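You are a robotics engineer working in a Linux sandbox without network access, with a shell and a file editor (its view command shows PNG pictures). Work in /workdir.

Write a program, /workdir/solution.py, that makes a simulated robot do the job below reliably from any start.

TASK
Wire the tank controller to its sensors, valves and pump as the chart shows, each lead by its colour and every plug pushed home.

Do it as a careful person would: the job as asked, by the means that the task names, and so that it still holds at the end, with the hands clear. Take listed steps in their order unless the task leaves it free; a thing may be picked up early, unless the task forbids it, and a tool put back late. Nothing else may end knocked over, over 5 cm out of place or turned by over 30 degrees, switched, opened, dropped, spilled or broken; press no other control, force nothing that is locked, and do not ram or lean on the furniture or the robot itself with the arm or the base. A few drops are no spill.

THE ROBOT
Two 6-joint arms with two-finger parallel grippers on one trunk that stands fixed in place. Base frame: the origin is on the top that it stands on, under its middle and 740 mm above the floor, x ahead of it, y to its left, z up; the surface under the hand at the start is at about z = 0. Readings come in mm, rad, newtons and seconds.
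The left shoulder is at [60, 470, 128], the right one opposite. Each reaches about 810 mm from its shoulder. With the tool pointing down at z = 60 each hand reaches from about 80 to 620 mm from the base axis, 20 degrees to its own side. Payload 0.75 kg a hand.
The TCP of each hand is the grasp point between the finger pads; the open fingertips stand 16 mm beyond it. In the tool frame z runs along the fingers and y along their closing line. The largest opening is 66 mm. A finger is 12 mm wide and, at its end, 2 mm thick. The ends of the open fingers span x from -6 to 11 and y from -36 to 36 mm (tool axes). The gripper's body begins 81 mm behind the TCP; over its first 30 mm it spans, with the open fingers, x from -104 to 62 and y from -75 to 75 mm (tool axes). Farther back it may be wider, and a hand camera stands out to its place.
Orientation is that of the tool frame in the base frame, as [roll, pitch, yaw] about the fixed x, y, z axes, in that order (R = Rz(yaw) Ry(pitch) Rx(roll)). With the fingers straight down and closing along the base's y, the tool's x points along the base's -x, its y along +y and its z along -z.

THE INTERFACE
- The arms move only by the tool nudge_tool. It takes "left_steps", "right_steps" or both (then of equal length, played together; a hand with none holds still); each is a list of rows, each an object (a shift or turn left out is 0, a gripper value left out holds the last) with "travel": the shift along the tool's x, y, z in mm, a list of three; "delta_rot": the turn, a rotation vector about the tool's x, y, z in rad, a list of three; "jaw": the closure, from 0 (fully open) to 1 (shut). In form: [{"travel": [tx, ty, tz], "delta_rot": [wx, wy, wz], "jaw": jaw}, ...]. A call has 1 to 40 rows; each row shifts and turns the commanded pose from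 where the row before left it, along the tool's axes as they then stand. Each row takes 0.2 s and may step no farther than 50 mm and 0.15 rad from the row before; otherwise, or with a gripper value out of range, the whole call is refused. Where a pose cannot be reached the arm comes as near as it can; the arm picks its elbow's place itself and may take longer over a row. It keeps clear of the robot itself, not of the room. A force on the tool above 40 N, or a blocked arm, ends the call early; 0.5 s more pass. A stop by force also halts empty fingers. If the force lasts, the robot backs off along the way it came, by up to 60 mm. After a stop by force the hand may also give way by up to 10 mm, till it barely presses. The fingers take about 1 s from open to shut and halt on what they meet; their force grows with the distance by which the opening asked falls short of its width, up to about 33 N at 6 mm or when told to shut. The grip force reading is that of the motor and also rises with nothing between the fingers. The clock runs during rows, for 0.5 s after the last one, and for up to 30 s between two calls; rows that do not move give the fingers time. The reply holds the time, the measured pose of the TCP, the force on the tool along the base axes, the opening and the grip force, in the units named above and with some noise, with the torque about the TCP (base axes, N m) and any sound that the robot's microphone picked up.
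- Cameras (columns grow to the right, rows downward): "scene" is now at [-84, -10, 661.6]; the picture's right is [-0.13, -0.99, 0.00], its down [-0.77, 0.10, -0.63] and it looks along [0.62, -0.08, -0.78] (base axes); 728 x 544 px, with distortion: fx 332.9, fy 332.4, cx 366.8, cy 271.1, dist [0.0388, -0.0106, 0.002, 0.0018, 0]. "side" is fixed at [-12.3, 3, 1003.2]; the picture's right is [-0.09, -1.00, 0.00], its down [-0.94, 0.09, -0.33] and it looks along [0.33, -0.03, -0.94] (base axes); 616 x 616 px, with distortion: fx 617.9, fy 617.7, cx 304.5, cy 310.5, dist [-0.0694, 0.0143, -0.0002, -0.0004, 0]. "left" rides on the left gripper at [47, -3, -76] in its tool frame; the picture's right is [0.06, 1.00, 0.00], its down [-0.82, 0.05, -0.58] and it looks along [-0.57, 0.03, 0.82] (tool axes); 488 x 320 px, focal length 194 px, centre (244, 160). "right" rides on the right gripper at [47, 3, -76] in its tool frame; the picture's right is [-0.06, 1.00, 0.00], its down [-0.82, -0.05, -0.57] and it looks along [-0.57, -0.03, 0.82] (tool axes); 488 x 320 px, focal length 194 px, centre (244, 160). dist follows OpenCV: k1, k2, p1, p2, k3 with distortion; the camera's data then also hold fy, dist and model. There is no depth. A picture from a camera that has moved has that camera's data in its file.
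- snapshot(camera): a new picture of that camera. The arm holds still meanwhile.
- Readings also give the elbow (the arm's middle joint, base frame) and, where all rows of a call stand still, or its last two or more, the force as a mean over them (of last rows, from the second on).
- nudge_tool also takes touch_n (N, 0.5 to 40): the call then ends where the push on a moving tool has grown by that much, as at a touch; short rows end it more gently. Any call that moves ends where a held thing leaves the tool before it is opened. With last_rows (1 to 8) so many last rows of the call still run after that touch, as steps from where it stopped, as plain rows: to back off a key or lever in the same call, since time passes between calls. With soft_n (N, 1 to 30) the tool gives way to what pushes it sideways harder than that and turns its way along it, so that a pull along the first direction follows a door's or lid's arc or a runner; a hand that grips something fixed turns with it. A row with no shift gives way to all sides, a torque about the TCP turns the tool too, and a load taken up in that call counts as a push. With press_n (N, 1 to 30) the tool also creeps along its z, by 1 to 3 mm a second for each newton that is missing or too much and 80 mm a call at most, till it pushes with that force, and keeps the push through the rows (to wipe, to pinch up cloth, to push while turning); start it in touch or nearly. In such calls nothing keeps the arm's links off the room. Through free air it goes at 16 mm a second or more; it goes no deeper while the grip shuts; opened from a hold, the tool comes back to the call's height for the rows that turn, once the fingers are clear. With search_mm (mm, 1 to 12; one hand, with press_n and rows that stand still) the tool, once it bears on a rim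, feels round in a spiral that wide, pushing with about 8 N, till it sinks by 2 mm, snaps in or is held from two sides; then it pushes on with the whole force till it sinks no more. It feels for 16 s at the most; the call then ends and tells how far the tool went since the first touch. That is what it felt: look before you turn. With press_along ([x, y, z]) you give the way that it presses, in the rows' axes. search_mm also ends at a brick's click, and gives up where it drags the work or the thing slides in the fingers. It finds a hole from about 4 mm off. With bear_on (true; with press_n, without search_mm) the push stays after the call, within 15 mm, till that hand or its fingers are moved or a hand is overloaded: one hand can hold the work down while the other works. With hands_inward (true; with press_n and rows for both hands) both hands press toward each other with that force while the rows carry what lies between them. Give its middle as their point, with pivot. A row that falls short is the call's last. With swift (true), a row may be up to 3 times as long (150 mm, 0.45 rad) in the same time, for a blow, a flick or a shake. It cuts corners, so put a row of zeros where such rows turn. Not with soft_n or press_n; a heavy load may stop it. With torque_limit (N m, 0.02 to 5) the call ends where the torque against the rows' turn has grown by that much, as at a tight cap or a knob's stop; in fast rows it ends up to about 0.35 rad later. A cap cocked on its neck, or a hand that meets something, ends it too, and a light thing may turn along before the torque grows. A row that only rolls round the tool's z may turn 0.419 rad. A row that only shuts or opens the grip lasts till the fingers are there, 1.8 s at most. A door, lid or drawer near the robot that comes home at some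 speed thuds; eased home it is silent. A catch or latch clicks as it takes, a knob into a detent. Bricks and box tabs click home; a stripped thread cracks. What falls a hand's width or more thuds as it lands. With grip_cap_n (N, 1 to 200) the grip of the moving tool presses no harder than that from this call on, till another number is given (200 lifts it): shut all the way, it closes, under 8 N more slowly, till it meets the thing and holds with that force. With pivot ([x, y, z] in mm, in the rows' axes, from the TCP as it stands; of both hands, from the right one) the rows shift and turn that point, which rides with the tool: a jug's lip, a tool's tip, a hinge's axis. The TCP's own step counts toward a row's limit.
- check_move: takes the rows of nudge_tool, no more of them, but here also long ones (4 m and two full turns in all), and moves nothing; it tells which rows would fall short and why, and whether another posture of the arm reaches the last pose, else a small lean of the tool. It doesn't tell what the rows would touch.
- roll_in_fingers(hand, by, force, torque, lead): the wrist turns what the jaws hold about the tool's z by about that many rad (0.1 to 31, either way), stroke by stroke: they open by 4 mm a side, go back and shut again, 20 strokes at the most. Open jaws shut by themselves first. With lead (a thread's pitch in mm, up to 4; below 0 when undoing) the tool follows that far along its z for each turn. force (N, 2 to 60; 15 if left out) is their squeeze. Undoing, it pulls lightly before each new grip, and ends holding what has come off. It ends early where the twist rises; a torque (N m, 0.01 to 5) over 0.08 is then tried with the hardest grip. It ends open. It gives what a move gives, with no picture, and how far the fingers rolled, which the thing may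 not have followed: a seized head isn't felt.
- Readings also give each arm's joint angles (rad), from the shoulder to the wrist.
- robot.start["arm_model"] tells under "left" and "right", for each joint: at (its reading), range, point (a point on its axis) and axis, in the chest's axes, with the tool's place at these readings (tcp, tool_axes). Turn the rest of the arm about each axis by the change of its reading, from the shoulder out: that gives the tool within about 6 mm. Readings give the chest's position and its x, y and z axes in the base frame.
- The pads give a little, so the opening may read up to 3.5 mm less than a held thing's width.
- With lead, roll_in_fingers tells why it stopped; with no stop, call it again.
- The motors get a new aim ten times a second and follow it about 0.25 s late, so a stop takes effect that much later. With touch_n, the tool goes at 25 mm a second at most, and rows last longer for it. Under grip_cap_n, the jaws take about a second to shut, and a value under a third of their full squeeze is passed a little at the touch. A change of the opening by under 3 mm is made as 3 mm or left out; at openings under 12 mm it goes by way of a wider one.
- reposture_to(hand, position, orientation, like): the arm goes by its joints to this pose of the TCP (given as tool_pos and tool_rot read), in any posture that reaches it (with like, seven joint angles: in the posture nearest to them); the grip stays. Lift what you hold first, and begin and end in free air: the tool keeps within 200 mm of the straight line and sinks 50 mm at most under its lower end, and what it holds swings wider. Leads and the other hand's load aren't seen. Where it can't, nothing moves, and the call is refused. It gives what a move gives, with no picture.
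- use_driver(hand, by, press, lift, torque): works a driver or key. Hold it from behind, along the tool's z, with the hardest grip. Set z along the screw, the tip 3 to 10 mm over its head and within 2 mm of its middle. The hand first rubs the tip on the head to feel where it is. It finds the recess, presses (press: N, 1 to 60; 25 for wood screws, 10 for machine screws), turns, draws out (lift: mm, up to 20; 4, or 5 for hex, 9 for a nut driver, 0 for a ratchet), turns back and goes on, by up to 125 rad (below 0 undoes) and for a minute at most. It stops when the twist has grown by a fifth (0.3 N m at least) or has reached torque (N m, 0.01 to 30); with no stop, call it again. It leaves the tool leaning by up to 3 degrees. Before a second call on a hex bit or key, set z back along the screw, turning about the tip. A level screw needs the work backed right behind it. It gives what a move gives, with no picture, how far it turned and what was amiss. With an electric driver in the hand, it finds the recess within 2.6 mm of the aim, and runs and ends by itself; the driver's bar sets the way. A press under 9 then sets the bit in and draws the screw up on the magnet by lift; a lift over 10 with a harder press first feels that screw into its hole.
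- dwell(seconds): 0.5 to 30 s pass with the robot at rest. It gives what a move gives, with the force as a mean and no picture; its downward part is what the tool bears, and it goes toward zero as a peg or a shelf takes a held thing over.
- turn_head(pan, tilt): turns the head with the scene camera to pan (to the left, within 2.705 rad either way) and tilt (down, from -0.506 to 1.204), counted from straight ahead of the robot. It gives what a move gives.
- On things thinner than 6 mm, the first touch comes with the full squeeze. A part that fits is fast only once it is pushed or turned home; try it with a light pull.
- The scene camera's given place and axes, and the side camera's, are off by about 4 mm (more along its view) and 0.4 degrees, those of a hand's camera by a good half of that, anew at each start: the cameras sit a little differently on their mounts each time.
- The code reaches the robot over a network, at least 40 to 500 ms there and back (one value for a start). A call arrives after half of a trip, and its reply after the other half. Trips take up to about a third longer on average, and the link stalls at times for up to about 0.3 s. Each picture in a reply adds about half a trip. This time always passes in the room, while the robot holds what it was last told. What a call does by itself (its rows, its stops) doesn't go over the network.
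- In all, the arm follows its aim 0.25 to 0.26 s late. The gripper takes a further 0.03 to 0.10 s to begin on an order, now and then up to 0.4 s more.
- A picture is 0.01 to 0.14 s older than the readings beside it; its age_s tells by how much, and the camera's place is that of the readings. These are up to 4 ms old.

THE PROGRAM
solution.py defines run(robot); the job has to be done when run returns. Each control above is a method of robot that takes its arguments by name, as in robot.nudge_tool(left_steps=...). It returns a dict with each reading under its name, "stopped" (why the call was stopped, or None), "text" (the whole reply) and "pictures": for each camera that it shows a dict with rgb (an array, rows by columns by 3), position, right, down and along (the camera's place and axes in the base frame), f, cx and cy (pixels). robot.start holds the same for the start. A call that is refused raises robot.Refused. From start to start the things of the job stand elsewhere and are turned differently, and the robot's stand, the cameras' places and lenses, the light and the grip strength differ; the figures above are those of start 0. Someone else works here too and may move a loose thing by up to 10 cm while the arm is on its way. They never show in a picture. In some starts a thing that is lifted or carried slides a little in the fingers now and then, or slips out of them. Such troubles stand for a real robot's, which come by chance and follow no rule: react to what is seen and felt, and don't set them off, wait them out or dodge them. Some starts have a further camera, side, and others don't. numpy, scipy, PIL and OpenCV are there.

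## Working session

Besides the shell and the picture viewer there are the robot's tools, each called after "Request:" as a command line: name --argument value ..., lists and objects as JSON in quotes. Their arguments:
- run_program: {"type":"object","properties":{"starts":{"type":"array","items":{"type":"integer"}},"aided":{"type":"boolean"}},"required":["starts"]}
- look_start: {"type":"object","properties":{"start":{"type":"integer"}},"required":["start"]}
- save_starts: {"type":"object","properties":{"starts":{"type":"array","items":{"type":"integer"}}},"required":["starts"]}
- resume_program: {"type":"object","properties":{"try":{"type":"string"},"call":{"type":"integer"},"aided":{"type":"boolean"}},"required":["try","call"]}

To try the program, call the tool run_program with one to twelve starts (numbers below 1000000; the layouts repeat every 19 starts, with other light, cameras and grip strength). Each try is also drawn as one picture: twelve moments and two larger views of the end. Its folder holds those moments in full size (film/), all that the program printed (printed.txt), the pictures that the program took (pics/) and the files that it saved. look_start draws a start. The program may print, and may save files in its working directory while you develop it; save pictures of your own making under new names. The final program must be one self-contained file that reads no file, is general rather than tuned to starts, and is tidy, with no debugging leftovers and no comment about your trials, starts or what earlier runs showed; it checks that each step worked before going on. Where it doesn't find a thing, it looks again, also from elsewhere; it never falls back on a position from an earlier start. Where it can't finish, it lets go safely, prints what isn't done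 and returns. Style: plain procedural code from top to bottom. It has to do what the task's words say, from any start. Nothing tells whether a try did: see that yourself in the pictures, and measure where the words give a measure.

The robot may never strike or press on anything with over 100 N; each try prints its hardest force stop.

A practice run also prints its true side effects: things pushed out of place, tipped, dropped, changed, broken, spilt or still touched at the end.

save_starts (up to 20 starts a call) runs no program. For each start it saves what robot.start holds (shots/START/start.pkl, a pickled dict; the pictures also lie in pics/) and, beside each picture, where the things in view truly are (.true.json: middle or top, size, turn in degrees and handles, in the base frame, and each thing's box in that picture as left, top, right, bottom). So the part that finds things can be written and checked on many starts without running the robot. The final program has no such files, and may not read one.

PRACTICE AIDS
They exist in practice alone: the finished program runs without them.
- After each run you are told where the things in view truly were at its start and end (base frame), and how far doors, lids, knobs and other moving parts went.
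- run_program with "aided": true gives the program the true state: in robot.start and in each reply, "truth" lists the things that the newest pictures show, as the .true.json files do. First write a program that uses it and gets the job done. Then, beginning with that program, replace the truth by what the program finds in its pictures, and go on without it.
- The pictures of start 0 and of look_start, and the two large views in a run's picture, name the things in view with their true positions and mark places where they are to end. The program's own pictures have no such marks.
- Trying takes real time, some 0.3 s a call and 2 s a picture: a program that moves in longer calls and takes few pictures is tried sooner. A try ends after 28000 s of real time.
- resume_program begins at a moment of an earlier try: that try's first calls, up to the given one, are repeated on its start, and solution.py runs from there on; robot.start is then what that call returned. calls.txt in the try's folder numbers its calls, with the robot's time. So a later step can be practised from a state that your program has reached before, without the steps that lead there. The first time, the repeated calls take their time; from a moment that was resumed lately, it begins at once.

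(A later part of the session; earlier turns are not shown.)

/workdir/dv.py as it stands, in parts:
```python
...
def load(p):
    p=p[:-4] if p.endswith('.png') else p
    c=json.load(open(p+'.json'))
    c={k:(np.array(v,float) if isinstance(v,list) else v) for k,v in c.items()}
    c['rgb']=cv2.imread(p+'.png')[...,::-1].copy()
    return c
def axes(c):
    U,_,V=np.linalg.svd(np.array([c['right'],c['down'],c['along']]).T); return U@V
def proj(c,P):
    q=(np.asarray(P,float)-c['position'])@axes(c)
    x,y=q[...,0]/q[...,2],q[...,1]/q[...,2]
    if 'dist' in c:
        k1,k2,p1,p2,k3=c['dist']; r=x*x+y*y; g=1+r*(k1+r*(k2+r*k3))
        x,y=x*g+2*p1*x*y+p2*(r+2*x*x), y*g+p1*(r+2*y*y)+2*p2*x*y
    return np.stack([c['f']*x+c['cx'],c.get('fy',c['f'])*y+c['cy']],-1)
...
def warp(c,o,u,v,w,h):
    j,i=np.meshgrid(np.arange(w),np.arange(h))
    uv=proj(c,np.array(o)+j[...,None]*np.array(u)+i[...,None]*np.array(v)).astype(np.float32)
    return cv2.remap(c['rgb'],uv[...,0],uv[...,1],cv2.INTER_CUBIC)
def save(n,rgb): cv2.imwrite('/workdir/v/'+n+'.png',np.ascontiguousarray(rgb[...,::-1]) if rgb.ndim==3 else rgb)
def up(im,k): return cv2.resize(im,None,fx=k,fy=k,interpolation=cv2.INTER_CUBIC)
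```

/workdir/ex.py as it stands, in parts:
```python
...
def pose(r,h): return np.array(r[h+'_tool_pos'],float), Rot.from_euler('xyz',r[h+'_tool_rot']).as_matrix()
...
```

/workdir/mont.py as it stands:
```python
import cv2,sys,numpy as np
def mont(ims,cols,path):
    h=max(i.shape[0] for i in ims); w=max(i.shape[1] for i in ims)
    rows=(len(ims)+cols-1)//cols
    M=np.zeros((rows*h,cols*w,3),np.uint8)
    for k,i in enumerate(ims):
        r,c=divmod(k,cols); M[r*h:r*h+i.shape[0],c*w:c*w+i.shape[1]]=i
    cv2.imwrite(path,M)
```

```bash
cd /workdir; cut -c1-420 runs/003_start0/printed.txt | head -95
```

```text
go right [ 250. -400.  243.] at [ 251.2 -400.4  243.4] err [ 1.2 -0.4  0.4] [ 0.61 -0.52 -0.15] t 2.5 F [2.9, 0.5, 1.9] w 66.0 0.1 
go left [300.   0. 160.] at [296.9   1.  166.7] err [-3.1  1.   6.7] [-0.42 -0.18 -0.49] t 4.4 F [0.5, -1.0, 2.6] w 66.0 0.1 
go left [300.   0. 100.] at [298.2   1.9 103.9] err [-1.8  1.9  3.9] [-0.09 -0.4   0.09] t 6.5 F [-4.5, 7.7, -2.2] w 66.0 0.0 
go left [330.  50.  90.] at [331.5  51.2  82.2] err [ 1.5  1.2 -7.8] [0.89 0.52 0.2 ] t 8.3 F [5.4, -8.4, -0.1] w 66.0 0.0 
go left [360.  50.  60.] at [359.1  53.6  63.8] err [-0.9  3.6  3.8] [0.21 0.17 0.09] t 10.0 F [-4.3, 5.7, 0.8] w 66.0 0.0 
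go left [360. -50.  60.] at [360.8 -38.9  62.3] err [ 0.8 11.1  2.3] [-0.09 -0.11 -0.32] t 12.3 F [-1.2, 3.7, 0.5] w 66.0 0.0 
go left [330. -50.  60.] at [326.2 -38.5  48.4] err [ -3.8  11.5 -11.6] [ 1.22  0.4  -0.05] t 14.7 F [3.9, -11.2, -1.0] w 66.0 0.0 
go left [300.   0.  60.] at [298.7  12.4  51.5] err [-1.3 12.4 -8.5] [1.02 0.36 0.38] t 16.4 F [2.6, -7.5, -1.5] w 66.0 0.0 
go left [300.   0.  90.] at [297.9  13.   91. ] err [-2.1 13.   1. ] [ 0.07 -0.52 -0.38] t 18.8 F [-3.2, 7.2, -0.7] w 66.0 0.0 
go left [300.   0.  90.] at [299.5  12.   81.7] err [-0.5 12.  -8.3] [1.25 0.18 0.4 ] t 21.9 F [5.0, -8.1, -0.7] w 66.0 0.1 
go left [340.   0. 130.] at [339.   13.3 131.3] err [-1.  13.3  1.3] [-0.09 -0.38 -0.44] t 26.1 F [-5.5, 8.7, -2.1] w 66.0 0.0 
go left [340.   0. 130.] at [338.8  12.6 132. ] err [-1.2 12.6  2. ] [-0.23 -0.09 -0.58] t 28.4 F [-0.7, 2.9, 0.0] w 66.0 0.1 
go left [400.   0. 170.] at [381.7  11.8 157.3] err [-18.3  11.8 -12.7] [ 0.31  0.07 25.87] t 32.0 F [0.9, -1.0, -0.1] w 66.0 0.1 
go left [370.   0. 130.] at [355.   -2.8 108.3] err [-15.   -2.8 -21.7] [ 1.13  0.38 25.59] t 33.9 F [8.4, -11.7, 1.6] w 66.0 0.1 
go left [360.   0.  60.] at [345.5  -2.2  37.2] err [-14.5  -2.2 -22.8] [ 1.19  0.39 25.81] t 35.8 F [6.1, -10.6, -0.8] w 66.0 0.1 
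go left [362.   0.  60.] at [345.4  -2.2  38.1] err [-16.6  -2.2 -21.9] [ 1.08  0.37 25.82] t 37.4 F [1.8, -2.2, -2.8] w 66.0 0.1 
go left [364.   0.  60.] at [347.1  -1.7  38.7] err [-16.9  -1.7 -21.3] [ 0.96  0.34 25.87] t 38.9 F [1.6, -4.4, -1.1] w 66.0 0.0 
go left [366.   0.  60.] at [ 3.50e+02 -1.00e-01  3.88e+01] err [-16.   -0.1 -21.2] [ 0.97  0.34 25.82] t 40.5 F [2.6, -4.6, -1.0] w 66.0 0.1 
go left [368.   0.  60.] at [351.7   0.4  40.5] err [-16.3   0.4 -19.5] [ 0.74  0.29 25.87] t 42.0 F [-1.1, 3.0, -2.5] w 66.0 0.1 
go left [366.   0.  60.] at [3.516e+02 2.000e-01 4.060e+01] err [-14.4   0.2 -19.4] [ 0.74  0.29 25.87] t 43.6 F [1.8, -1.5, -0.8] w 66.0 0.1 
go left [364.   0.  60.] at [351.6  -0.5  42.3] err [-12.4  -0.5 -17.7] [ 0.57  0.25 25.82] t 45.1 F [-3.2, 2.9, -1.2] w 66.0 0.0 
go left [362.   0.  60.] at [349.6  -2.2  43. ] err [-12.4  -2.2 -17. ] [ 0.6   0.14 25.82] t 46.6 F [3.5, -4.4, -0.8] w 66.0 0.1 
go left [360.   0.  60.] at [347.8  -3.4  43. ] err [-12.2  -3.4 -17. ] [ 0.48  0.11 25.82] t 48.2 F [2.4, -3.5, -0.7] w 66.0 0.1 
go left [358.   0.  60.] at [345.6  -4.9  43.5] err [-12.4  -4.9 -16.5] [ 0.48  0.11 25.82] t 49.7 F [3.9, -7.3, -0.6] w 66.0 0.1 
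go left [356.   0.  60.] at [344.1  -4.9  42.6] err [-11.9  -4.9 -17.4] [ 0.6   0.14 25.82] t 51.3 F [5.4, -8.5, -0.2] w 66.0 0.0 
go left [354.   0.  60.] at [342.5  -5.   41.5] err [-11.5  -5.  -18.5] [ 0.71  0.16 25.82] t 52.8 F [5.2, -9.0, 1.6] w 66.0 0.1 
go left [356.   0.  60.] at [342.4  -4.9  41.6] err [-13.6  -4.9 -18.4] [ 0.71  0.16 25.82] t 54.4 F [2.7, -4.2, -1.6] w 66.0 0.1 
go left [358.   0.  60.] at [342.9  -4.7  41.9] err [-15.1  -4.7 -18.1] [ 0.71  0.16 25.82] t 55.9 F [-0.4, -1.6, -1.9] w 66.0 0.0 
go left [360.   0.  60.] at [345.2  -3.5  42.2] err [-14.8  -3.5 -17.8] [ 0.6   0.14 25.87] t 57.5 F [1.3, -1.4, -1.7] w 66.0 0.1 
go left [360.   2.  60.] at [344.   -1.5  37.6] err [-16.   -3.5 -22.4] [ 1.08  0.37 25.82] t 59.0 F [6.1, -9.7, -0.6] w 66.0 0.0 
go left [360.   4.  60.] at [ 3.436e+02 -1.000e-01  3.800e+01] err [-16.4  -4.1 -22. ] [ 1.08  0.37 25.82] t 60.8 F [7.0, -11.3, -0.1] w 66.0 0.0 
go left [360.   6.  60.] at [342.5   1.8  36.7] err [-17.5  -4.2 -23.3] [ 1.13  0.38 25.81] t 62.4 F [4.0, -10.6, -1.2] w 66.0 0.0 
go left [360.   8.  60.] at [341.8   2.9  37.6] err [-18.2  -5.1 -22.4] [ 1.08  0.37 25.82] t 63.9 F [5.8, -10.2, -0.4] w 66.0 0.1 
go left [360.   6.  60.] at [341.8   2.9  37.9] err [-18.2  -3.1 -22.1] [ 1.08  0.37 25.82] t 65.5 F [1.6, -1.4, -1.7] w 66.0 0.0 
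go left [360.   4.  60.] at [342.6   1.8  40.6] err [-17.4  -2.2 -19.4] [ 0.74  0.29 25.82] t 67.0 F [-2.1, 3.3, -3.2] w 66.0 0.1 
go left [360.   2.  60.] at [3.435e+02 2.000e-01 4.460e+01] err [-16.5  -1.8 -15.4] [ 0.37  0.09 25.82] t 68.6 F [-3.0, 5.3, -2.3] w 66.0 0.1 
go left [360.   0.  60.] at [345.6  -3.   50.9] err [-14.4  -3.   -9.1] [-0.26 -0.06 25.87] t 70.2 F [-4.9, 7.6, -0.4] w 66.0 0.1 
go left [360.  -2.  60.] at [346.7  -4.9  50.8] err [-13.3  -2.9  -9.2] [-0.26 -0.06 25.87] t 71.7 F [-5.6, 9.0, -1.4] w 66.0 0.1 
go left [360.  -4.  60.] at [348.3  -7.3  51. ] err [-11.7  -3.3  -9. ] [-0.26 -0.06 25.87] t 73.3 F [-5.2, 8.7, -0.3] w 66.0 0.0 
go left [360.  -6.  60.] at [349.   -8.5  50.3] err [-11.   -2.5  -9.7] [-0.26 -0.06 25.87] t 74.9 F [-6.3, 9.1, -0.2] w 66.0 0.1 
go left [360.  -4.  60.] at [348.3  -7.4  48.3] err [-11.7  -3.4 -11.7] [-2.000e-02 -1.000e-02  2.587e+01] t 76.4 F [2.1, -4.8, 1.2] w 66.0 0.0 
go left [360.  -2.  60.] at [347.2  -5.5  44.6] err [-12.8  -3.5 -15.4] [ 0.48  0.11 25.93] t 78.0 F [5.0, -7.9, 1.1] w 66.0 0.0 
go left [360.   0.  60.] at [346.2  -3.9  40.2] err [-13.8  -3.9 -19.8] [ 0.87  0.26 25.93] t 79.5 F [5.8, -8.5, -1.2] w 66.0 0.1 
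go left [360.   0.  62.] at [346.2  -3.9  40.5] err [-13.8  -3.9 -21.5] [ 0.87  0.26 25.93] t 81.1 F [3.2, -6.8, -1.7] w 66.0 0.0 
go left [360.   0.  64.] at [345.8  -3.3  40.8] err [-14.2  -3.3 -23.2] [ 0.98  0.28 25.93] t 82.7 F [2.3, -3.0, -2.5] w 66.0 0.2 
go left [360.   0.  66.] at [345.4  -2.5  41.5] err [-14.6  -2.5 -24.5] [ 1.19  0.39 25.87] t 84.3 F [2.9, -4.8, -2.3] w 66.0 0.1 
go left [360.   0.  68.] at [344.9  -1.8  42.9] err [-15.1  -1.8 -25.1] [ 1.47  0.46 25.93] t 85.8 F [0.4, -0.4, -3.3] w 66.0 0.0 
go left [360.   0.  66.] at [345.3  -2.4  43.8] err [-14.7  -2.4 -22.2] [ 1.25  0.4  25.87] t 87.4 F [5.2, -8.3, -0.5] w 66.0 0.0 
go left [360.   0.  64.] at [345.5  -2.7  43.3] err [-14.5  -2.7 -20.7] [ 1.08  0.37 25.93] t 88.9 F [5.5, -9.6, -0.5] w 66.0 0.0 
go left [360.   0.  62.] at [345.8  -3.1  43. ] err [-14.2  -3.1 -19. ] [ 0.85  0.31 25.93] t 90.5 F [6.0, -10.5, 0.3] w 66.0 0.1 
go left [360.   0.  60.] at [346.2  -3.6  42.7] err [-13.8  -3.6 -17.3] [ 0.6   0.14 25.87] t 92.1 F [5.7, -8.5, 0.5] w 66.0 0.1 
go left [360.   0.  58.] at [346.   -2.9  39.4] err [-14.   -2.9 -18.6] [ 0.68  0.28 25.87] t 93.7 F [4.9, -8.0, 0.2] w 66.0 0.1 
go left [360.   0.  56.] at [345.6  -2.3  38. ] err [-14.4  -2.3 -18. ] [ 0.74  0.29 25.87] t 95.3 F [5.1, -7.2, -0.5] w 66.0 0.1 
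go left [360.   0.  54.] at [346.   -2.8  38. ] err [-14.   -2.8 -16. ] [ 0.6   0.14 25.87] t 96.9 F [4.8, -6.2, 1.0] w 66.0 0.1 
go left [360.   0.  56.] at [345.9  -2.5  38.1] err [-14.1  -2.5 -17.9] [ 0.6   0.14 25.87] t 98.4 F [-0.7, 1.5, -1.4] w 66.0 0.1 
go left [360.   0.  58.] at [346.   -2.9  40.8] err [-14.   -2.9 -17.2] [ 0.6   0.14 25.87] t 100.0 F [-1.5, 3.1, -2.5] w 66.0 0.0 
go left [360.   0.  60.] at [346.1  -3.   41.6] err [-13.9  -3.  -18.4] [ 0.6   0.14 25.87] t 101.6 F [1.0, -0.6, -1.9] w 66.0 0.1 
go left [330.   0. 130.] at [319.  -13.9 103.2] err [-11.  -13.9 -26.8] [ 1.39  0.32 25.7 ] t 103.5 F [1.8, -2.0, -2.7] w 66.0 0.0 
go left [330. 180. 110.] at [240.1 142.6  96.5] err [-89.9 -37.4 -13.5] [ 0.31  0.07 25.93] t 105.8 F [2.6, -6.4, 0.1] w 66.0 0.1 
go left [360. 180.  55.] at [267.1 156.9  50.3] err [-92.9 -23.1  -4.7] [-0.85 -0.31 25.87] t 107.7 F [-0.4, -0.6, 2.0] w 66.0 0.1 
go left [340. 200.  60.] at [242.  167.   46.3] err [-98.  -33.  -13.7] [-0.06  0.11 25.58] t 109.7 F [2.4, -4.9, -2.3] w 66.0 0.0 
go left [330. 295. 110.] at [191.7 246.5  98.5] err [-138.3  -48.5  -11.5] [-0.65 -0.68 25.41] t 111.9 F [1.7, -3.7, -1.6] w 66.0 0.0 
go left [360. 295.  55.] at [218.4 259.5  48.8] err [-141.6  -35.5   -6.2] [-1.1  -0.54 25.47] t 113.9 F [0.9, -1.0, 1.6] w 66.0 0.1 
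go left [340. 315.  60.] at [191.8 267.5  49.5] err [-148.2  -47.5  -10.5] [-9.800e-01  1.000e-02  2.593e+01] t 115.8 F [1.5, -3.0, -1.0] w 66.0 0.0 
go left [250. 400. 243.] at [ 73.7 309.8 227.7] err [-176.3  -90.2  -15.3] [ 0.   -0.95 25.41] t 118.8 F [0.3, 0.2, -1.8] w 66.0 0.2 
go right [300.   0. 160.] at [299.9  -3.  161.1] err [-0.1 -3.   1.1] [-0.2   0.27 -0.03] t 122.5 F [-2.2, -5.8, -2.6] w 66.0 0.0 
go right [300.   0. 100.] at [300.7  -0.4 103. ] err [ 0.7 -0.4  3. ] [-0.21 -0.4  -0.32] t 124.5 F [-2.6, -4.8, -0.6] w 66.0 0.1 
go right [330.  50.  90.] at [330.3  46.5  87. ] err [ 0.3 -3.5 -3. ] [-0.38 -0.29 -0.21] t 126.4 F [-2.6, -5.1, -0.2] w 66.0 0.1 
go right [360.  50.  60.] at [345.5  42.8  76.3] err [-14.5  -7.2  16.3] [-0.09 -0.29 -0.38] t 128.1 F [-0.6, -0.1, 2.9] w 66.0 0.1 
go right [360. -50.  60.] at [344.7 -55.   67.5] err [-15.3  -5.    7.5] [-1.01  0.4  -0.32] t 130.4 F [5.1, 8.0, 0.2] w 66.0 0.0 
go right [330. -50.  60.] at [311.4 -55.7  65.9] err [-18.6  -5.7   5.9] [-1.11  0.8  -0.19] t 132.3 F [2.2, 6.6, -1.0] w 66.0 0.0 
go right [300.   0.  60.] at [281.7  -8.5  77. ] err [-18.3  -8.5  17. ] [0.19 0.19 0.41] t 134.1 F [-0.3, -5.9, -1.1] w 66.0 0.1 
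go right [300.   0.  90.] at [282.5  -7.1  92.9] err [-17.5  -7.1   2.9] [-1.26 -0.03 -0.02] t 136.5 F [-0.1, -0.6, -2.8] w 66.0 0.1 
go right [300.   0.  90.] at [284.9  -5.9 105.5] err [-15.1  -5.9  15.5] [-0.16 -0.34  0.01] t 139.6 F [-1.3, -6.3, -1.4] w 66.0 0.0 
go right [340.   0. 130.] at [325.   -6.9 146.4] err [-15.   -6.9  16.4] [-0.19 -0.48  0.21] t 142.0 F [-4.4, -7.3, -3.0] w 66.0 0.1 
go right [340.   0. 130.] at [324.9  -6.4 146.5] err [-15.1  -6.4  16.5] [-0.17 -0.26  0.01] t 144.3 F [-2.7, -4.6, -1.7] w 66.0 0.0 
go right [400.   0. 170.] at [363.5  -6.2 173.6] err [-36.5  -6.2   3.6] [  0.19  -0.11 -29.08] t 147.7 F [-2.1, -3.7, 0.1] w 66.0 0.1 
go right [370.   0. 130.] at [337.5  10.2 120.3] err [-32.5  10.2  -9.7] [ -1.13   0.17 -28.8 ] t 149.4 F [6.4, 12.3, 1.4] w 66.0 0.1 
go right [360.   0.  60.] at [330.2  11.3  55.1] err [-29.8  11.3  -4.9] [ -1.13   0.17 -28.97] t 151.4 F [5.2, 8.9, 0.4] w 66.0 0.1 
go right [362.   0.  60.] at [330.3  11.6  55. ] err [-31.7  11.6  -5. ] [ -0.9    0.11 -29.03] t 153.0 F [3.9, 5.3, 0.2] w 66.0 0.1 
go right [364.   0.  60.] at [330.2  10.8  53.5] err [-33.8  10.8  -6.5] [ -1.02   0.14 -29.03] t 154.5 F [4.4, 8.6, 1.1] w 66.0 0.0 
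go right [366.   0.  60.] at [332.4   9.7  53.6] err [-33.6   9.7  -6.4] [ -1.02   0.14 -29.03] t 156.0 F [1.8, 2.3, -0.6] w 66.0 0.1 
go right [368.   0.  60.] at [334.3   8.5  53.9] err [-33.7   8.5  -6.1] [ -0.9    0.11 -29.03] t 157.6 F [0.3, 1.4, -1.0] w 66.0 0.0 
go right [366.   0.  60.] at [334.4   8.5  54.1] err [-31.6   8.5  -5.9] [ -0.9    0.11 -29.03] t 159.2 F [2.0, 6.5, 0.5] w 66.0 0.1 
go right [364.   0.  60.] at [333.8   9.   54.3] err [-30.2   9.   -5.7] [ -0.9    0.11 -29.03] t 160.7 F [0.8, 2.1, -1.3] w 66.0 0.2 
go right [362.   0.  60.] at [333.    9.5  54.7] err [-29.    9.5  -5.3] [ -0.79   0.09 -29.03] t 162.3 F [-0.5, 0.1, -0.8] w 66.0 0.1 
go right [360.   0.  60.] at [331.   10.8  55.2] err [-29.   10.8  -4.8] [ -0.79   0.09 -29.03] t 163.9 F [1.3, 3.2, -1.5] w 66.0 0.1 
go right [358.   0.  60.] at [329.   12.   55.2] err [-29.   12.   -4.8] [ -0.79   0.09 -29.03] t 165.4 F [2.5, 4.5, 0.2] w 66.0 0.0 
go right [356.   0.  60.] at [326.   13.8  55.4] err [-30.   13.8  -4.6] [ -0.79   0.09 -29.03] t 167.0 F [3.0, 6.2, 0.1] w 66.0 0.1 
go right [354.   0.  60.] at [325.1  14.2  55.3] err [-28.9  14.2  -4.7] [ -0.74   0.07 -29.03] t 168.5 F [3.7, 6.4, 1.5] w 66.0 0.1 
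go right [356.   0.  60.] at [324.5  14.4  55.5] err [-31.5  14.4  -4.5] [ -0.74   0.07 -29.03] t 170.1 F [2.9, 3.3, -0.9] w 66.0 0.1 
go right [358.   0.  60.] at [324.9  14.2  55.6] err [-33.1  14.2  -4.4] [ -0.74   0.07 -29.03] t 171.8 F [-1.6, -3.1, -2.0] w 66.0 0.0 
go right [360.   0.  60.] at [327.5  13.3  56.3] err [-32.5  13.3  -3.7] [ -0.62   0.04 -29.14] t 173.3 F [-1.8, -4.1, -1.9] w 66.0 0.0 
go right [360.   2.  60.] at [328.8  15.6  61.7] err [-31.2  13.6   1.7] [  0.    -0.12 -29.03] t 174.8 F [-4.5, -7.2, -1.4] w 66.0 0.2 
go right [360.   4.  60.] at [329.5  16.7  62.4] err [-30.5  12.7   2.4] [  0.06  -0.14 -29.03] t 176.4 F [-4.8, -8.6, -1.1] w 66.0 0.0 
```

```bash
cd /workdir; python3 -c "
import pickle,numpy as np
L=pickle.load(open('runs/003_start0/log.pkl','rb'))
G=[l for l in L if l['kind']=='go']
for i in (4,5,11,12): print(i,G[i]['r']['text']); print([k for k in G[i]['r']])
import collections
for i,g in enumerate(G):
    for l in g['r']['text'].split('\n'):
        if not any(l.startswith(h+k) for h in('left','right') for k in ('_tool','_force','_ft','_grip','_joint','_elbow',' joints allow')) and not l.startswith(('chest','head','time')): print(i,l)
"
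```

```text
4 time_s: 10.0
left_tool_pos: [359.1, 53.6, 63.8]
left_tool_rot: [3.138, -0.003, -3.14]
left_force: [-4.3, 5.7, 0.8]
left_ft_torque: [0.18, 0.08, 0.04]
left_grip_width: 66.0
left_gripper_force: 0.0
left_joint angles: [0.948, 0.621, 0.0, 1.197, 0.0, 1.328, 0.949]
left_elbow: [190.2, 289.1, 336.9]
right_tool_pos: [250.0, -400.7, 242.8]
right_tool_rot: [3.131, 0.005, 3.138]
right_force: [2.2, 0.9, 0.8]
right_ft_torque: [0.0, -0.1, 0.0]
right_grip_width: 66.0
right_gripper_force: 0.1
right_joint angles: [0.342, -0.524, 0.0, 2.011, 0.007, 1.648, 0.346]
right_elbow: [-33.0, -503.1, 418.0]
left joints allow a turn about the tool's z of: [4.014, -2.094]
chest position: [-0.1, -0.0, 128.0]
chest axes: [[1.0, 0.0, 0.0], [0.0, 1.0, 0.0], [0.0, 0.0, 1.0]]
head pan, tilt: [-0.133, 0.894]
['stopped', 'text', 'time_s', 'left_tool_pos', 'left_tool_rot', 'left_force', 'left_ft_torque', 'left_grip_width', 'left_gripper_force', 'left_joint angles', 'left_elbow', 'right_tool_pos', 'right_tool_rot', 'right_force', 'right_ft_torque', 'right_grip_width', 'right_gripper_force', 'right_joint angles', 'right_elbow', "left joints allow a turn about the tool's z of", 'chest position', 'chest axes', 'head pan, tilt', 'pictures']
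5 time_s: 12.3
left_tool_pos: [360.8, -38.9, 62.3]
left_tool_rot: [-3.14, 0.002, 3.136]
left_force: [-1.2, 3.7, 0.5]
left_ft_torque: [-0.15, -0.09, -0.04]
left_grip_width: 66.0
left_gripper_force: 0.0
left_joint angles: [1.037, 1.127, 0.0, 0.244, 0.0, 1.766, 1.031]
left_elbow: [211.1, 214.9, 203.1]
left hand out of reach, approached as far as the arm can: row 4 (row 4: the arm is stretched; short by 12.0 mm and 0.0 rad)
right_tool_pos: [249.8, -400.8, 242.8]
right_tool_rot: [3.131, 0.005, 3.136]
right_force: [1.6, 1.3, 1.2]
right_ft_torque: [0.0, -0.06, 0.03]
right_grip_width: 66.0
right_gripper_force: 0.2
right_joint angles: [0.342, -0.524, 0.0, 2.011, 0.009, 1.648, 0.346]
right_elbow: [-33.0, -503.1, 418.0]
left joints allow a turn about the tool's z of: [4.014, -1.92]
chest position: [-0.1, -0.0, 128.0]
chest axes: [[1.0, 0.0, 0.0], [0.0, 1.0, 0.0], [0.0, 0.0, 1.0]]
head pan, tilt: [-0.133, 0.894]
['stopped', 'text', 'time_s', 'left_tool_pos', 'left_tool_rot', 'left_force', 'left_ft_torque', 'left_grip_width', 'left_gripper_force', 'left_joint angles', 'left_elbow', 'left hand out of reach, approached as far as the arm can', 'right_tool_pos', 'right_tool_rot', 'right_force', 'right_ft_torque', 'right_grip_width', 'right_gripper_force', 'right_joint angles', 'right_elbow', "left joints allow a turn about the tool's z of", 'chest position', 'chest axes', 'head pan, tilt', 'pictures']
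11 time_s: 28.4
left_tool_pos: [338.8, 12.6, 132.0]
left_tool_rot: [-3.14, -0.004, -1.581]
left_force: [-0.7, 2.9, 0.0]
left_ft_torque: [0.05, -0.03, 0.02]
left_grip_width: 66.0
left_gripper_force: 0.1
left_joint angles: [1.023, 0.679, 0.0, 0.867, 0.0, 1.59, 2.583]
left_elbow: [182.0, 270.0, 324.1]
right_tool_pos: [248.9, -401.1, 242.7]
right_tool_rot: [3.131, 0.004, 3.136]
right_force: [0.9, 0.1, 0.1]
right_ft_torque: [-0.05, -0.02, 0.02]
right_grip_width: 66.0
right_gripper_force: 0.1
right_joint angles: [0.342, -0.525, 0.0, 2.012, 0.009, 1.648, 0.346]
right_elbow: [-33.0, -503.1, 417.0]
left joints allow a turn about the tool's z of: [5.585, -0.349]
chest position: [-0.1, -0.0, 128.0]
chest axes: [[1.0, 0.0, 0.0], [0.0, 1.0, 0.0], [0.0, 0.0, 1.0]]
head pan, tilt: [-0.133, 0.894]
['stopped', 'text', 'time_s', 'left_tool_pos', 'left_tool_rot', 'left_force', 'left_ft_torque', 'left_grip_width', 'left_gripper_force', 'left_joint angles', 'left_elbow', 'right_tool_pos', 'right_tool_rot', 'right_force', 'right_ft_torque', 'right_grip_width', 'right_gripper_force', 'right_joint angles', 'right_elbow', "left joints allow a turn about the tool's z of", 'chest position', 'chest axes', 'head pan, tilt', 'pictures']
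12 time_s: 32.0
left_tool_pos: [381.7, 11.8, 157.3]
left_tool_rot: [3.136, 0.0, -2.69]
left_force: [0.9, -1.0, -0.1]
left_ft_torque: [0.15, 0.06, 0.02]
left_grip_width: 66.0
left_gripper_force: 0.1
left_joint angles: [0.958, 0.977, 0.0, 0.216, 0.0, 1.953, 1.41]
left_elbow: [222.0, 239.1, 245.8]
left hand out of reach, approached as far as the arm can: row 11 (row 11: the arm is stretched; short by 6.0 mm and 0.105 rad)
right_tool_pos: [248.9, -401.2, 242.7]
right_tool_rot: [3.131, 0.004, 3.136]
right_force: [0.9, 0.7, -0.4]
right_ft_torque: [-0.02, -0.04, -0.02]
right_grip_width: 66.0
right_gripper_force: 0.1
right_joint angles: [0.342, -0.525, 0.0, 2.012, 0.009, 1.648, 0.346]
right_elbow: [-33.0, -503.1, 417.0]
left joints allow a turn about the tool's z of: [4.363, -1.571]
chest position: [-0.1, -0.0, 128.0]
chest axes: [[1.0, 0.0, 0.0], [0.0, 1.0, 0.0], [0.0, 0.0, 1.0]]
head pan, tilt: [-0.133, 0.894]
['stopped', 'text', 'time_s', 'left_tool_pos', 'left_tool_rot', 'left_force', 'left_ft_torque', 'left_grip_width', 'left_gripper_force', 'left_joint angles', 'left_elbow', 'left hand out of reach, approached as far as the arm can', 'right_tool_pos', 'right_tool_rot', 'right_force', 'right_ft_torque', 'right_grip_width', 'right_gripper_force', 'right_joint angles', 'right_elbow', "left joints allow a turn about the tool's z of", 'chest position', 'chest axes', 'head pan, tilt', 'pictures']
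5 left hand out of reach, approached as far as the arm can: row 4 (row 4: the arm is stretched; short by 12.0 mm and 0.0 rad)
12 left hand out of reach, approached as far as the arm can: row 11 (row 11: the arm is stretched; short by 6.0 mm and 0.105 rad)
67 right hand out of reach, approached as far as the arm can: row 2 (row 2: the arm is stretched; short by 3.0 mm and 0.0 rad)
68 right hand out of reach, approached as far as the arm can: row 2 (row 2: the arm is stretched; short by 21.0 mm and 0.0 rad)
76 right hand out of reach, approached as far as the arm can: row 10 (row 10: the arm is stretched; short by 4.0 mm and 0.052 rad)
129 right hand out of reach, approached as far as the arm can: row 2 (row 2: the arm would meet the robot's body; short by 4.0 mm and 0.0 rad)
```

```bash
cd /workdir; cat > kin.py <<'E'
import numpy as np
from scipy.spatial.transform import Rotation as Rot
IDX=[0,1,3,4,5,6]
def rot(w):
    a=np.linalg.norm(w)
    if a<1e-12: return np.eye(3)
    k=w/a; K=np.array([[0,-k[2],k[1]],[k[2],0,-k[0]],[-k[1],k[0],0]])
    return np.eye(3)+np.sin(a)*K+(1-np.cos(a))*K@K
class Arm:
    def __init__(s,m,chest):
        s.at=np.array(m['at'])[IDX]; s.pt=np.array(m['point'])[IDX]+chest; s.ax=np.array(m['axis'])[IDX]; s.ax/=np.linalg.norm(s.ax,axis=1)[:,None]
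        s.tcp=np.array(m['tcp'])+chest; U,_,V=np.linalg.svd(np.array(m['tool_axes']).T); s.R=U@V; s.rng=np.array(m['range'])[IDX]
    def fk(s,q):
        R=np.eye(3); t=np.zeros(3); A=[];P=[]
        for j in range(6):
            A.append(R@s.ax[j]); P.append(R@s.pt[j]+t)
            Q=rot(s.ax[j]*(q[j]-s.at[j])); t=t+R@(s.pt[j]-Q@s.pt[j]); R=R@Q
        p=R@s.tcp+t; A=np.array(A); P=np.array(P)
        return p,R@s.R,np.vstack([np.cross(A,p-P).T,A.T])
    def ik(s,p,R,q):
        q=np.array(q,float)
        for i in range(50):
            a,B,J=s.fk(q); e=np.r_[p-a,Rot.from_matrix(R@B.T).as_rotvec()]
            d=np.linalg.solve(J,e); q+=d*min(1,.3/max(1e-9,abs(d).max()))
            if abs(d).max()<1e-6: break
        return q
E
python3 -c "
from dv import *; from kin import *; from ex import pose
np.set_printoptions(precision=2,suppress=True,linewidth=200)
S=pickle.load(open('shots/0/start.pkl','rb'))
L=pickle.load(open('runs/003_start0/log.pkl','rb'))
G=[l for l in L if l['kind']=='go']
for g in G[::5]:
    h=g['hand']; A=Arm(S['arm_model'][h],np.array([0,0,128.])); q=np.array(g['r'][h+'_joint angles'])[IDX]
    p,R,J=A.fk(q); a,B=pose(g['r'],h)
    print(h,q,p-a,np.degrees(Rot.from_matrix(R@B.T).as_rotvec()))
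ims=[cv2.putText(l['pic']['rgb'][...,::-1].copy(),str(i),(5,15),0,.5,(0,0,255)) for i,l in enumerate(L) if l['kind']=='snap' and l['tag']=='cal']
mont(ims[:14]+ims[14:16],4,'v/a.png')
"
```

```text
right [ 0.34 -0.52  2.01  0.01  1.65  0.35] [-0.21  0.24 -0.03] [-0.06  0.14 -0.04]
left [1.04 1.13 0.24 0.   1.77 1.03] [ 0.19 -0.31  0.64] [-0.14 -0.06  0.02]
left [ 1.02  0.68  0.87 -0.    1.58  2.06] [-0.57 -0.61  0.6 ] [-0.15 -0.01 -0.04]
left [1.03 0.82 0.92 0.   1.42 1.48] [0.54 0.36 0.3 ] [ 0.01 -0.05 -0.04]
left [1.02 0.82 0.91 0.   1.42 1.47] [ 0.05 -0.08  0.4 ] [ 0.03 -0.09  0.01]
left [1.03 0.81 0.92 0.   1.42 1.48] [-0.34 -0.2   0.25] [-0.02  0.01 -0.04]
left [1.03 0.81 0.95 0.   1.41 1.48] [ 0.06 -0.1  -0.04] [ 0.01 -0.06  0.01]
left [1.03 0.79 0.96 0.   1.4  1.48] [ 0.06 -0.23  0.27] [-0.01 -0.01  0.01]
left [1.03 0.82 0.88 0.   1.44 1.48] [-0.12 -0.29  0.29] [ 0.06 -0.02 -0.04]
left [1.03 0.82 0.91 0.   1.43 1.48] [-0.26 -0.14 -0.35] [ 0.05 -0.02 -0.04]
left [1.03 0.82 0.91 0.   1.42 1.48] [-0.22 -0.44  0.  ] [-0.02  0.01 -0.04]
left [1.03 0.81 0.93 0.   1.41 1.48] [0.39 0.32 0.57] [-0.02  0.01  0.07]
left [ 1.22  0.18  2.03 -0.41  1.01  1.9 ] [-0.2   0.26 -0.18] [0.04 0.04 0.05]
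right [ 1.19  0.54  1.04 -0.24  1.48  1.2 ] [-0.39  0.23  0.29] [0.05 0.01 0.07]
right [ 1.15  0.44  1.54 -0.36  1.07  1.31] [ 0.22 -0.11 -0.08] [-0.03  0.04 -0.07]
right [ 1.05  0.68  0.82 -0.01  1.64  2.62] [-0.28  0.04 -0.32] [-0.03  0.02 -0.09]
right [ 1.06  0.81  0.9  -0.    1.46  1.57] [ 0.34 -0.09  0.04] [-0.01 -0.04 -0.05]
right [1.05 0.8  0.9  0.   1.46 1.56] [-0.3   0.24  0.49] [ 0.    0.09 -0.01]
right [1.07 0.8  0.9  0.   1.45 1.58] [-0.44  0.23  0.2 ] [ 0.05  0.05 -0.01]
right [1.06 0.81 0.85 0.   1.48 1.57] [-0.08  0.07  0.13] [ 0.04  0.06 -0.07]
right [1.06 0.81 0.9  0.   1.45 1.57] [-0.16  0.3   0.67] [ 0.15 -0.    0.05]
right [1.06 0.79 0.91 0.   1.45 1.57] [-0.45  0.16  0.17] [0.05 0.05 0.05]
right [1.06 0.79 0.88 0.   1.48 1.57] [-0.57  0.13  0.5 ] [0.05 0.05 0.05]
right [1.06 0.79 0.89 0.   1.46 1.57] [-0.26  0.56  0.45] [0.14 0.   0.05]
right [1.06 0.79 0.9  0.   1.45 1.57] [0.37 0.03 0.36] [ 0.05  0.05 -0.01]
right [ 1.19 -0.28  2.27 -0.01  1.15  1.69] [-0.23 -0.58 -0.08] [-0.07 -0.03 -0.01]
right [ 1.59 -0.4   2.52 -0.32  1.22  2.24] [-0.37  0.28 -0.08] [0.04 0.08 0.09]
```

View /workdir/v/a.png

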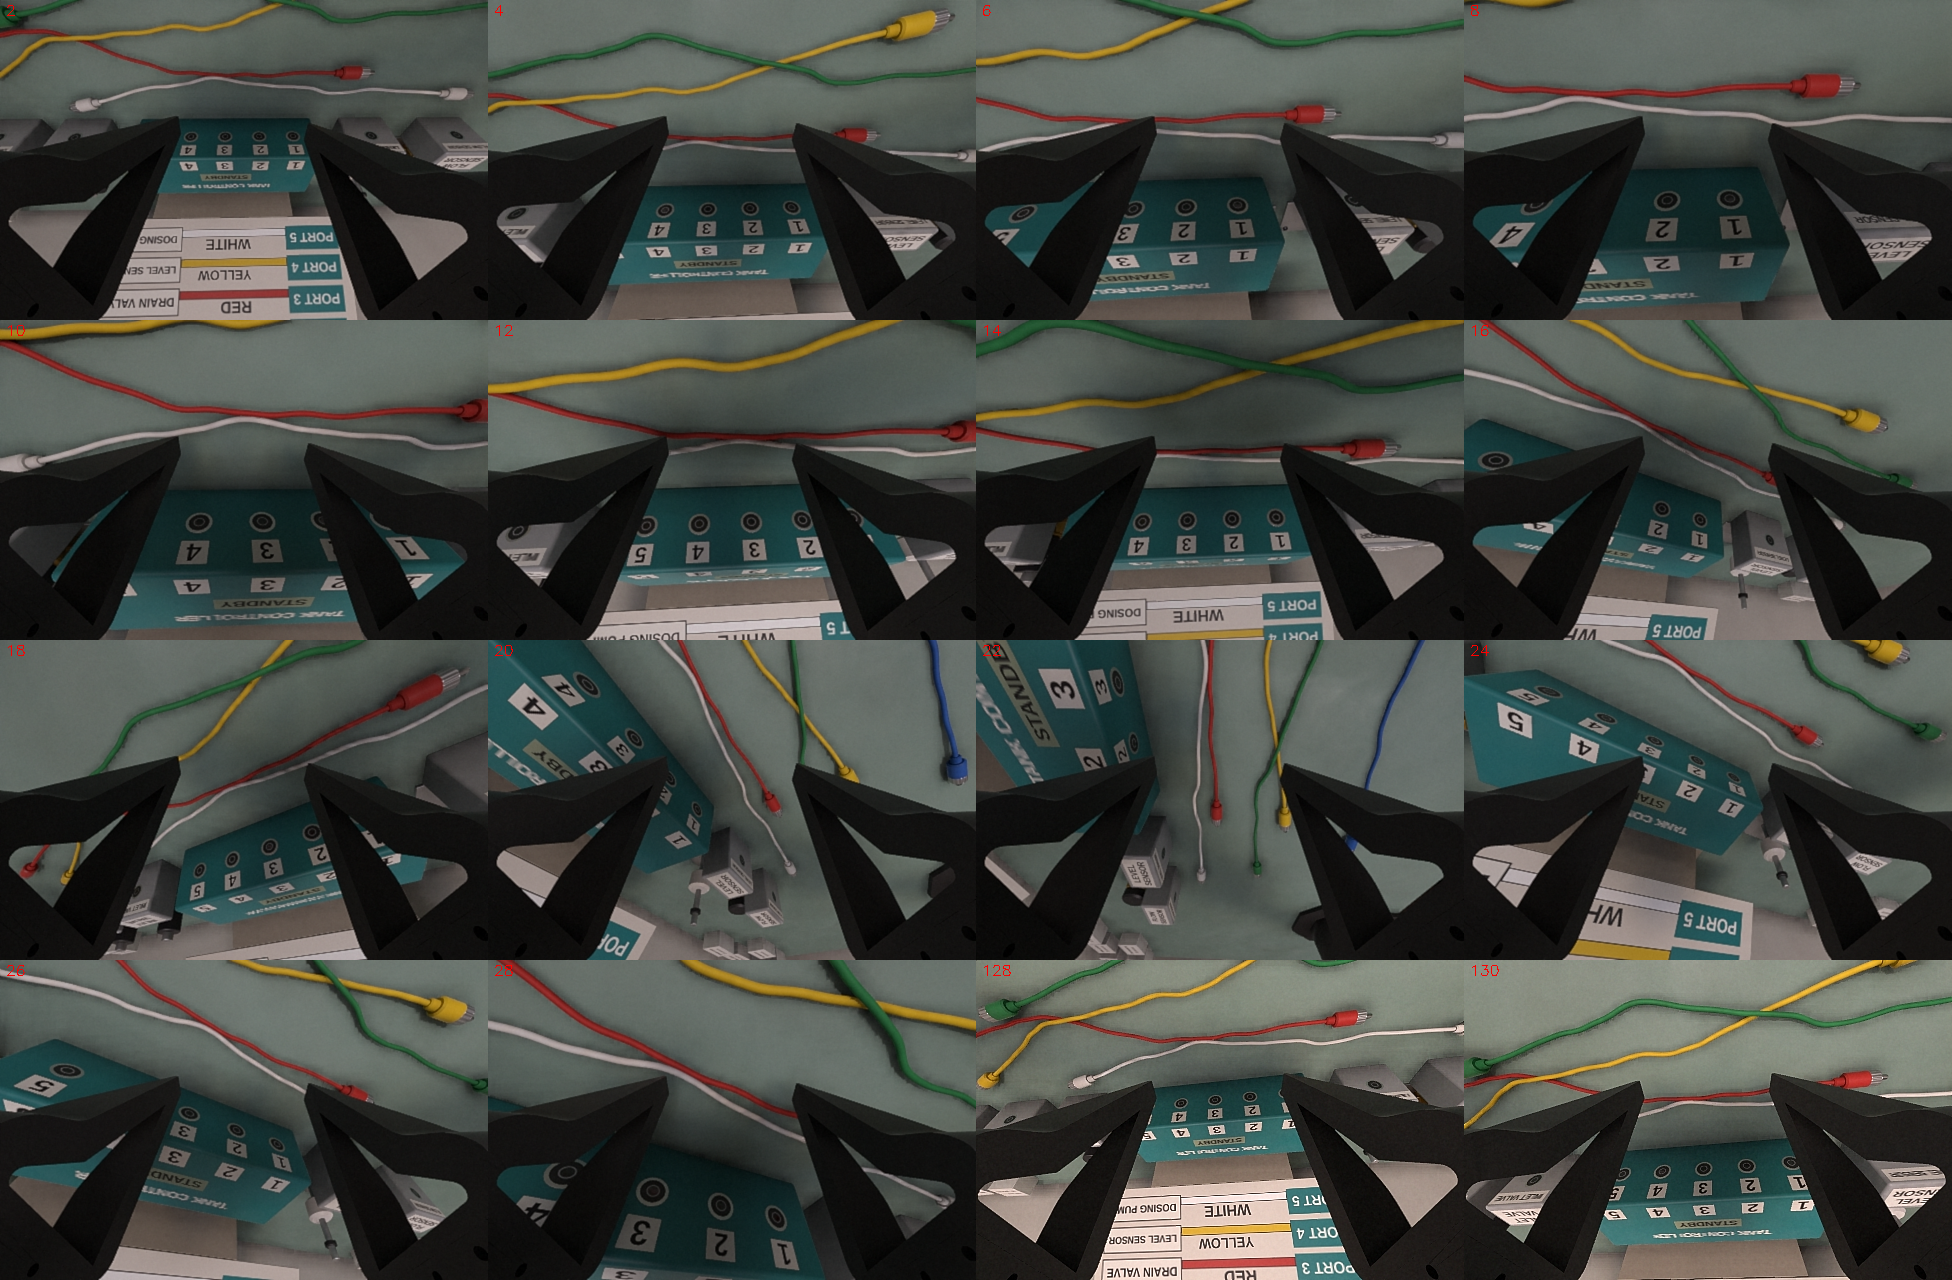

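```bash
cd /workdir; python3 -c "
from dv import *
L=pickle.load(open('runs/003_start0/log.pkl','rb'))
save('a',np.vstack([up(L[8]['pic']['rgb'][150:320,130:360],7)*2//1 if 0 else np.clip(up(L[8]['pic']['rgb'][150:320,130:360],7)*2.,0,255).astype(np.uint8)]))
ims=[cv2.putText(l['pic']['rgb'][...,::-1].copy(),str(i),(5,15),0,.5,(0,0,255)) for i,l in enumerate(L) if l['kind']=='snap' and l['tag']=='cal']
mont(ims[16:],4,'v/b.png')
"
```

```text
(no output)
```

View /workdir/v/a.png

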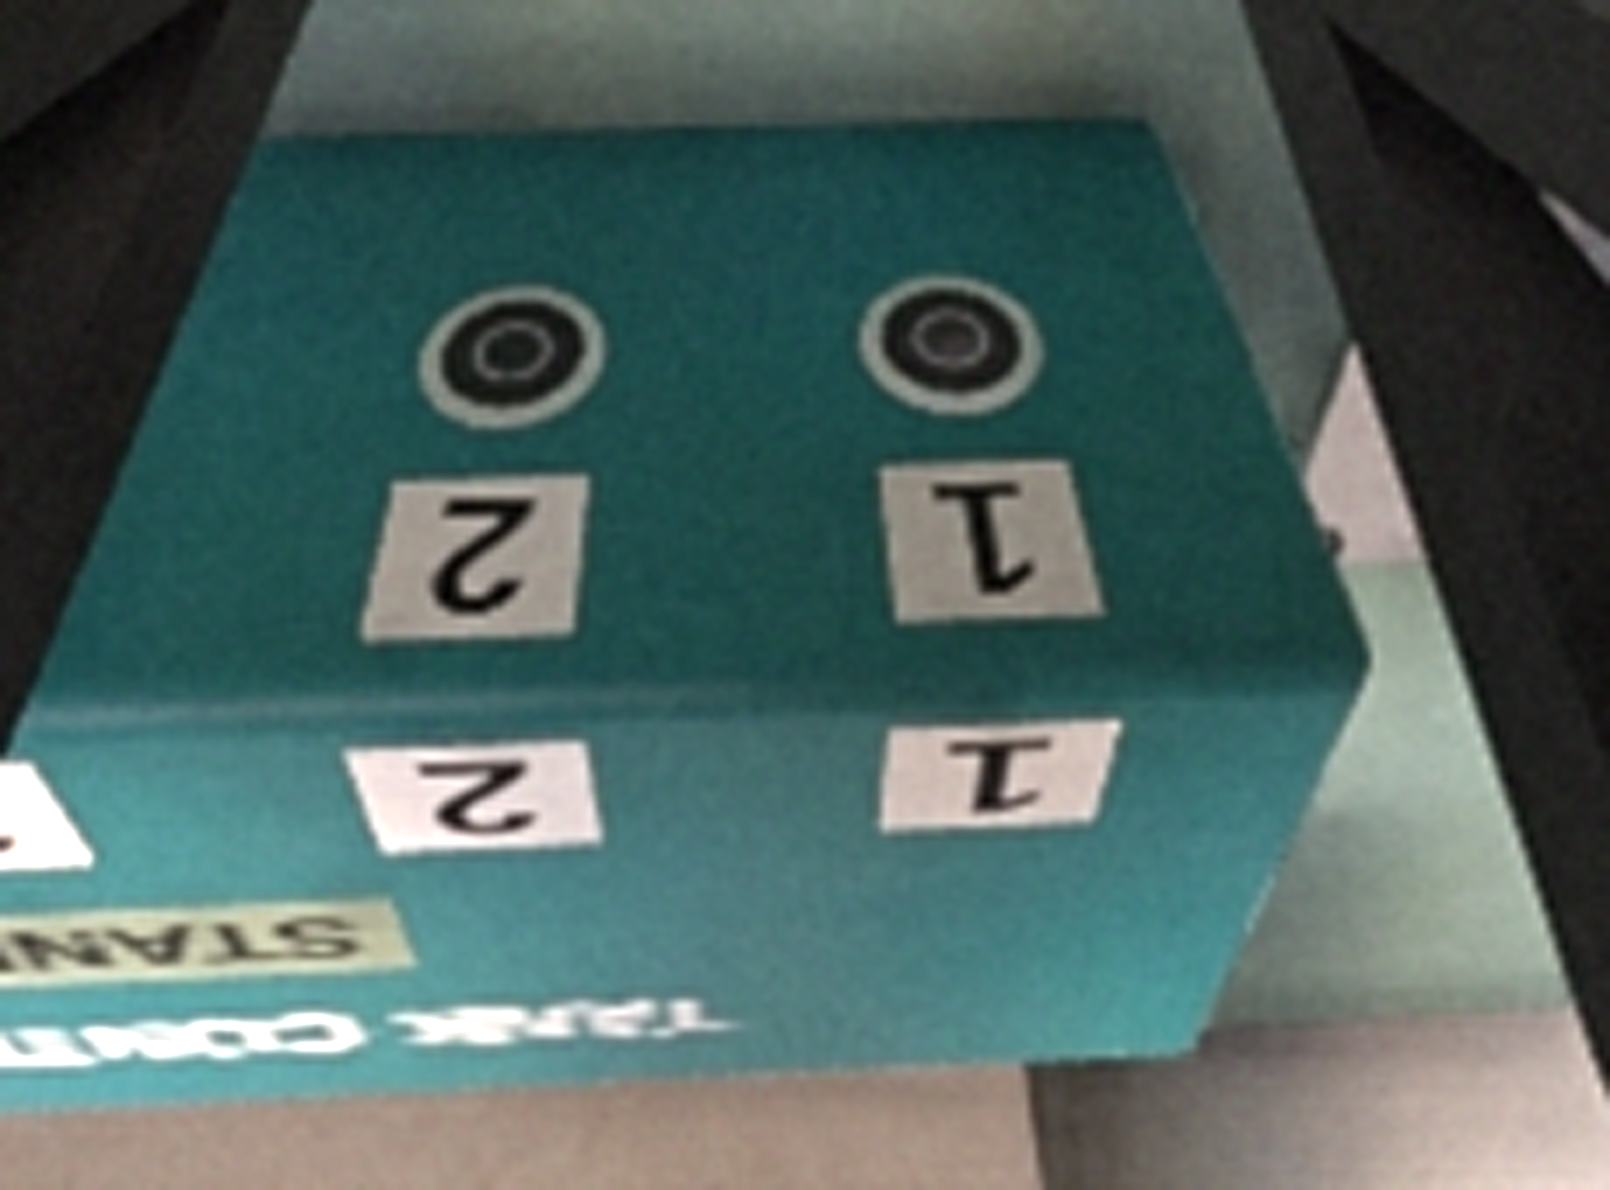

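```bash
cd /workdir; cat > fit0.py <<'E'
from dv import *
from scipy.optimize import least_squares
np.set_printoptions(precision=2,suppress=True,linewidth=200)
L=pickle.load(open('runs/003_start0/log.pkl','rb'))
c=dict(L[8]['pic'])
uv=np.array([(880,466),(1068,460),(1104,612),(897,623),(393,482),(590,475),(574,634),(361,640),(952,343),(511,353),(887,728),(1121,720),(1094,820),(881,832),(345,750),(585,741),(605,842),(385,855),(1150,120),(1195,1052)],float)
uv=(uv+.5)/7-.5+[130,150]
def model(m):
    w,z0,z1,zs,w2,x0,x1,H,W,D=m; P=[]
    for y in(90,45): P+=[(0,y-w,z0),(0,y+w,z0),(0,y+w,z1),(0,y-w,z1)]
    P+=[(0,90,zs),(0,45,zs)]
    for y in(90,45): P+=[(x0,y-w2,H),(x0,y+w2,H),(x1,y+w2,H),(x1,y-w2,H)]
    P+=[(0,W,0),(D,W,H)]
    return np.array(P)+[415,-15,0]
def cam(v):
    R=Rot.from_rotvec(v[3:6]).as_matrix()@axes(c); return dict(c,position=c['position']+v[:3],right=R[:,0],down=R[:,1],along=R[:,2])
def f(v): return np.r_[(proj(cam(v),model(v[6:]))-uv).ravel(),(v[14]-123)*1]
s=least_squares(f,np.r_[np.zeros(6),10,50,68,36,10,5,25,76,123,85])
print(s.x[:3],np.degrees(s.x[3:6]),s.x[6:],np.std(s.fun))
k=cam(s.x)
a=warp(k,[415,130,90],[0,-.1,0],[0,0,-.1],1300,1000)
save('a',np.clip(a*2.,0,255).astype(np.uint8))
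E
python3 fit0.py
```

```text
[-2.76  0.77 -5.23] [ 3.13 -1.03 -2.29] [  8.94  52.48  68.44  37.16   9.9    6.33  24.37  74.32 121.93  84.17] 0.3329889004002236
```

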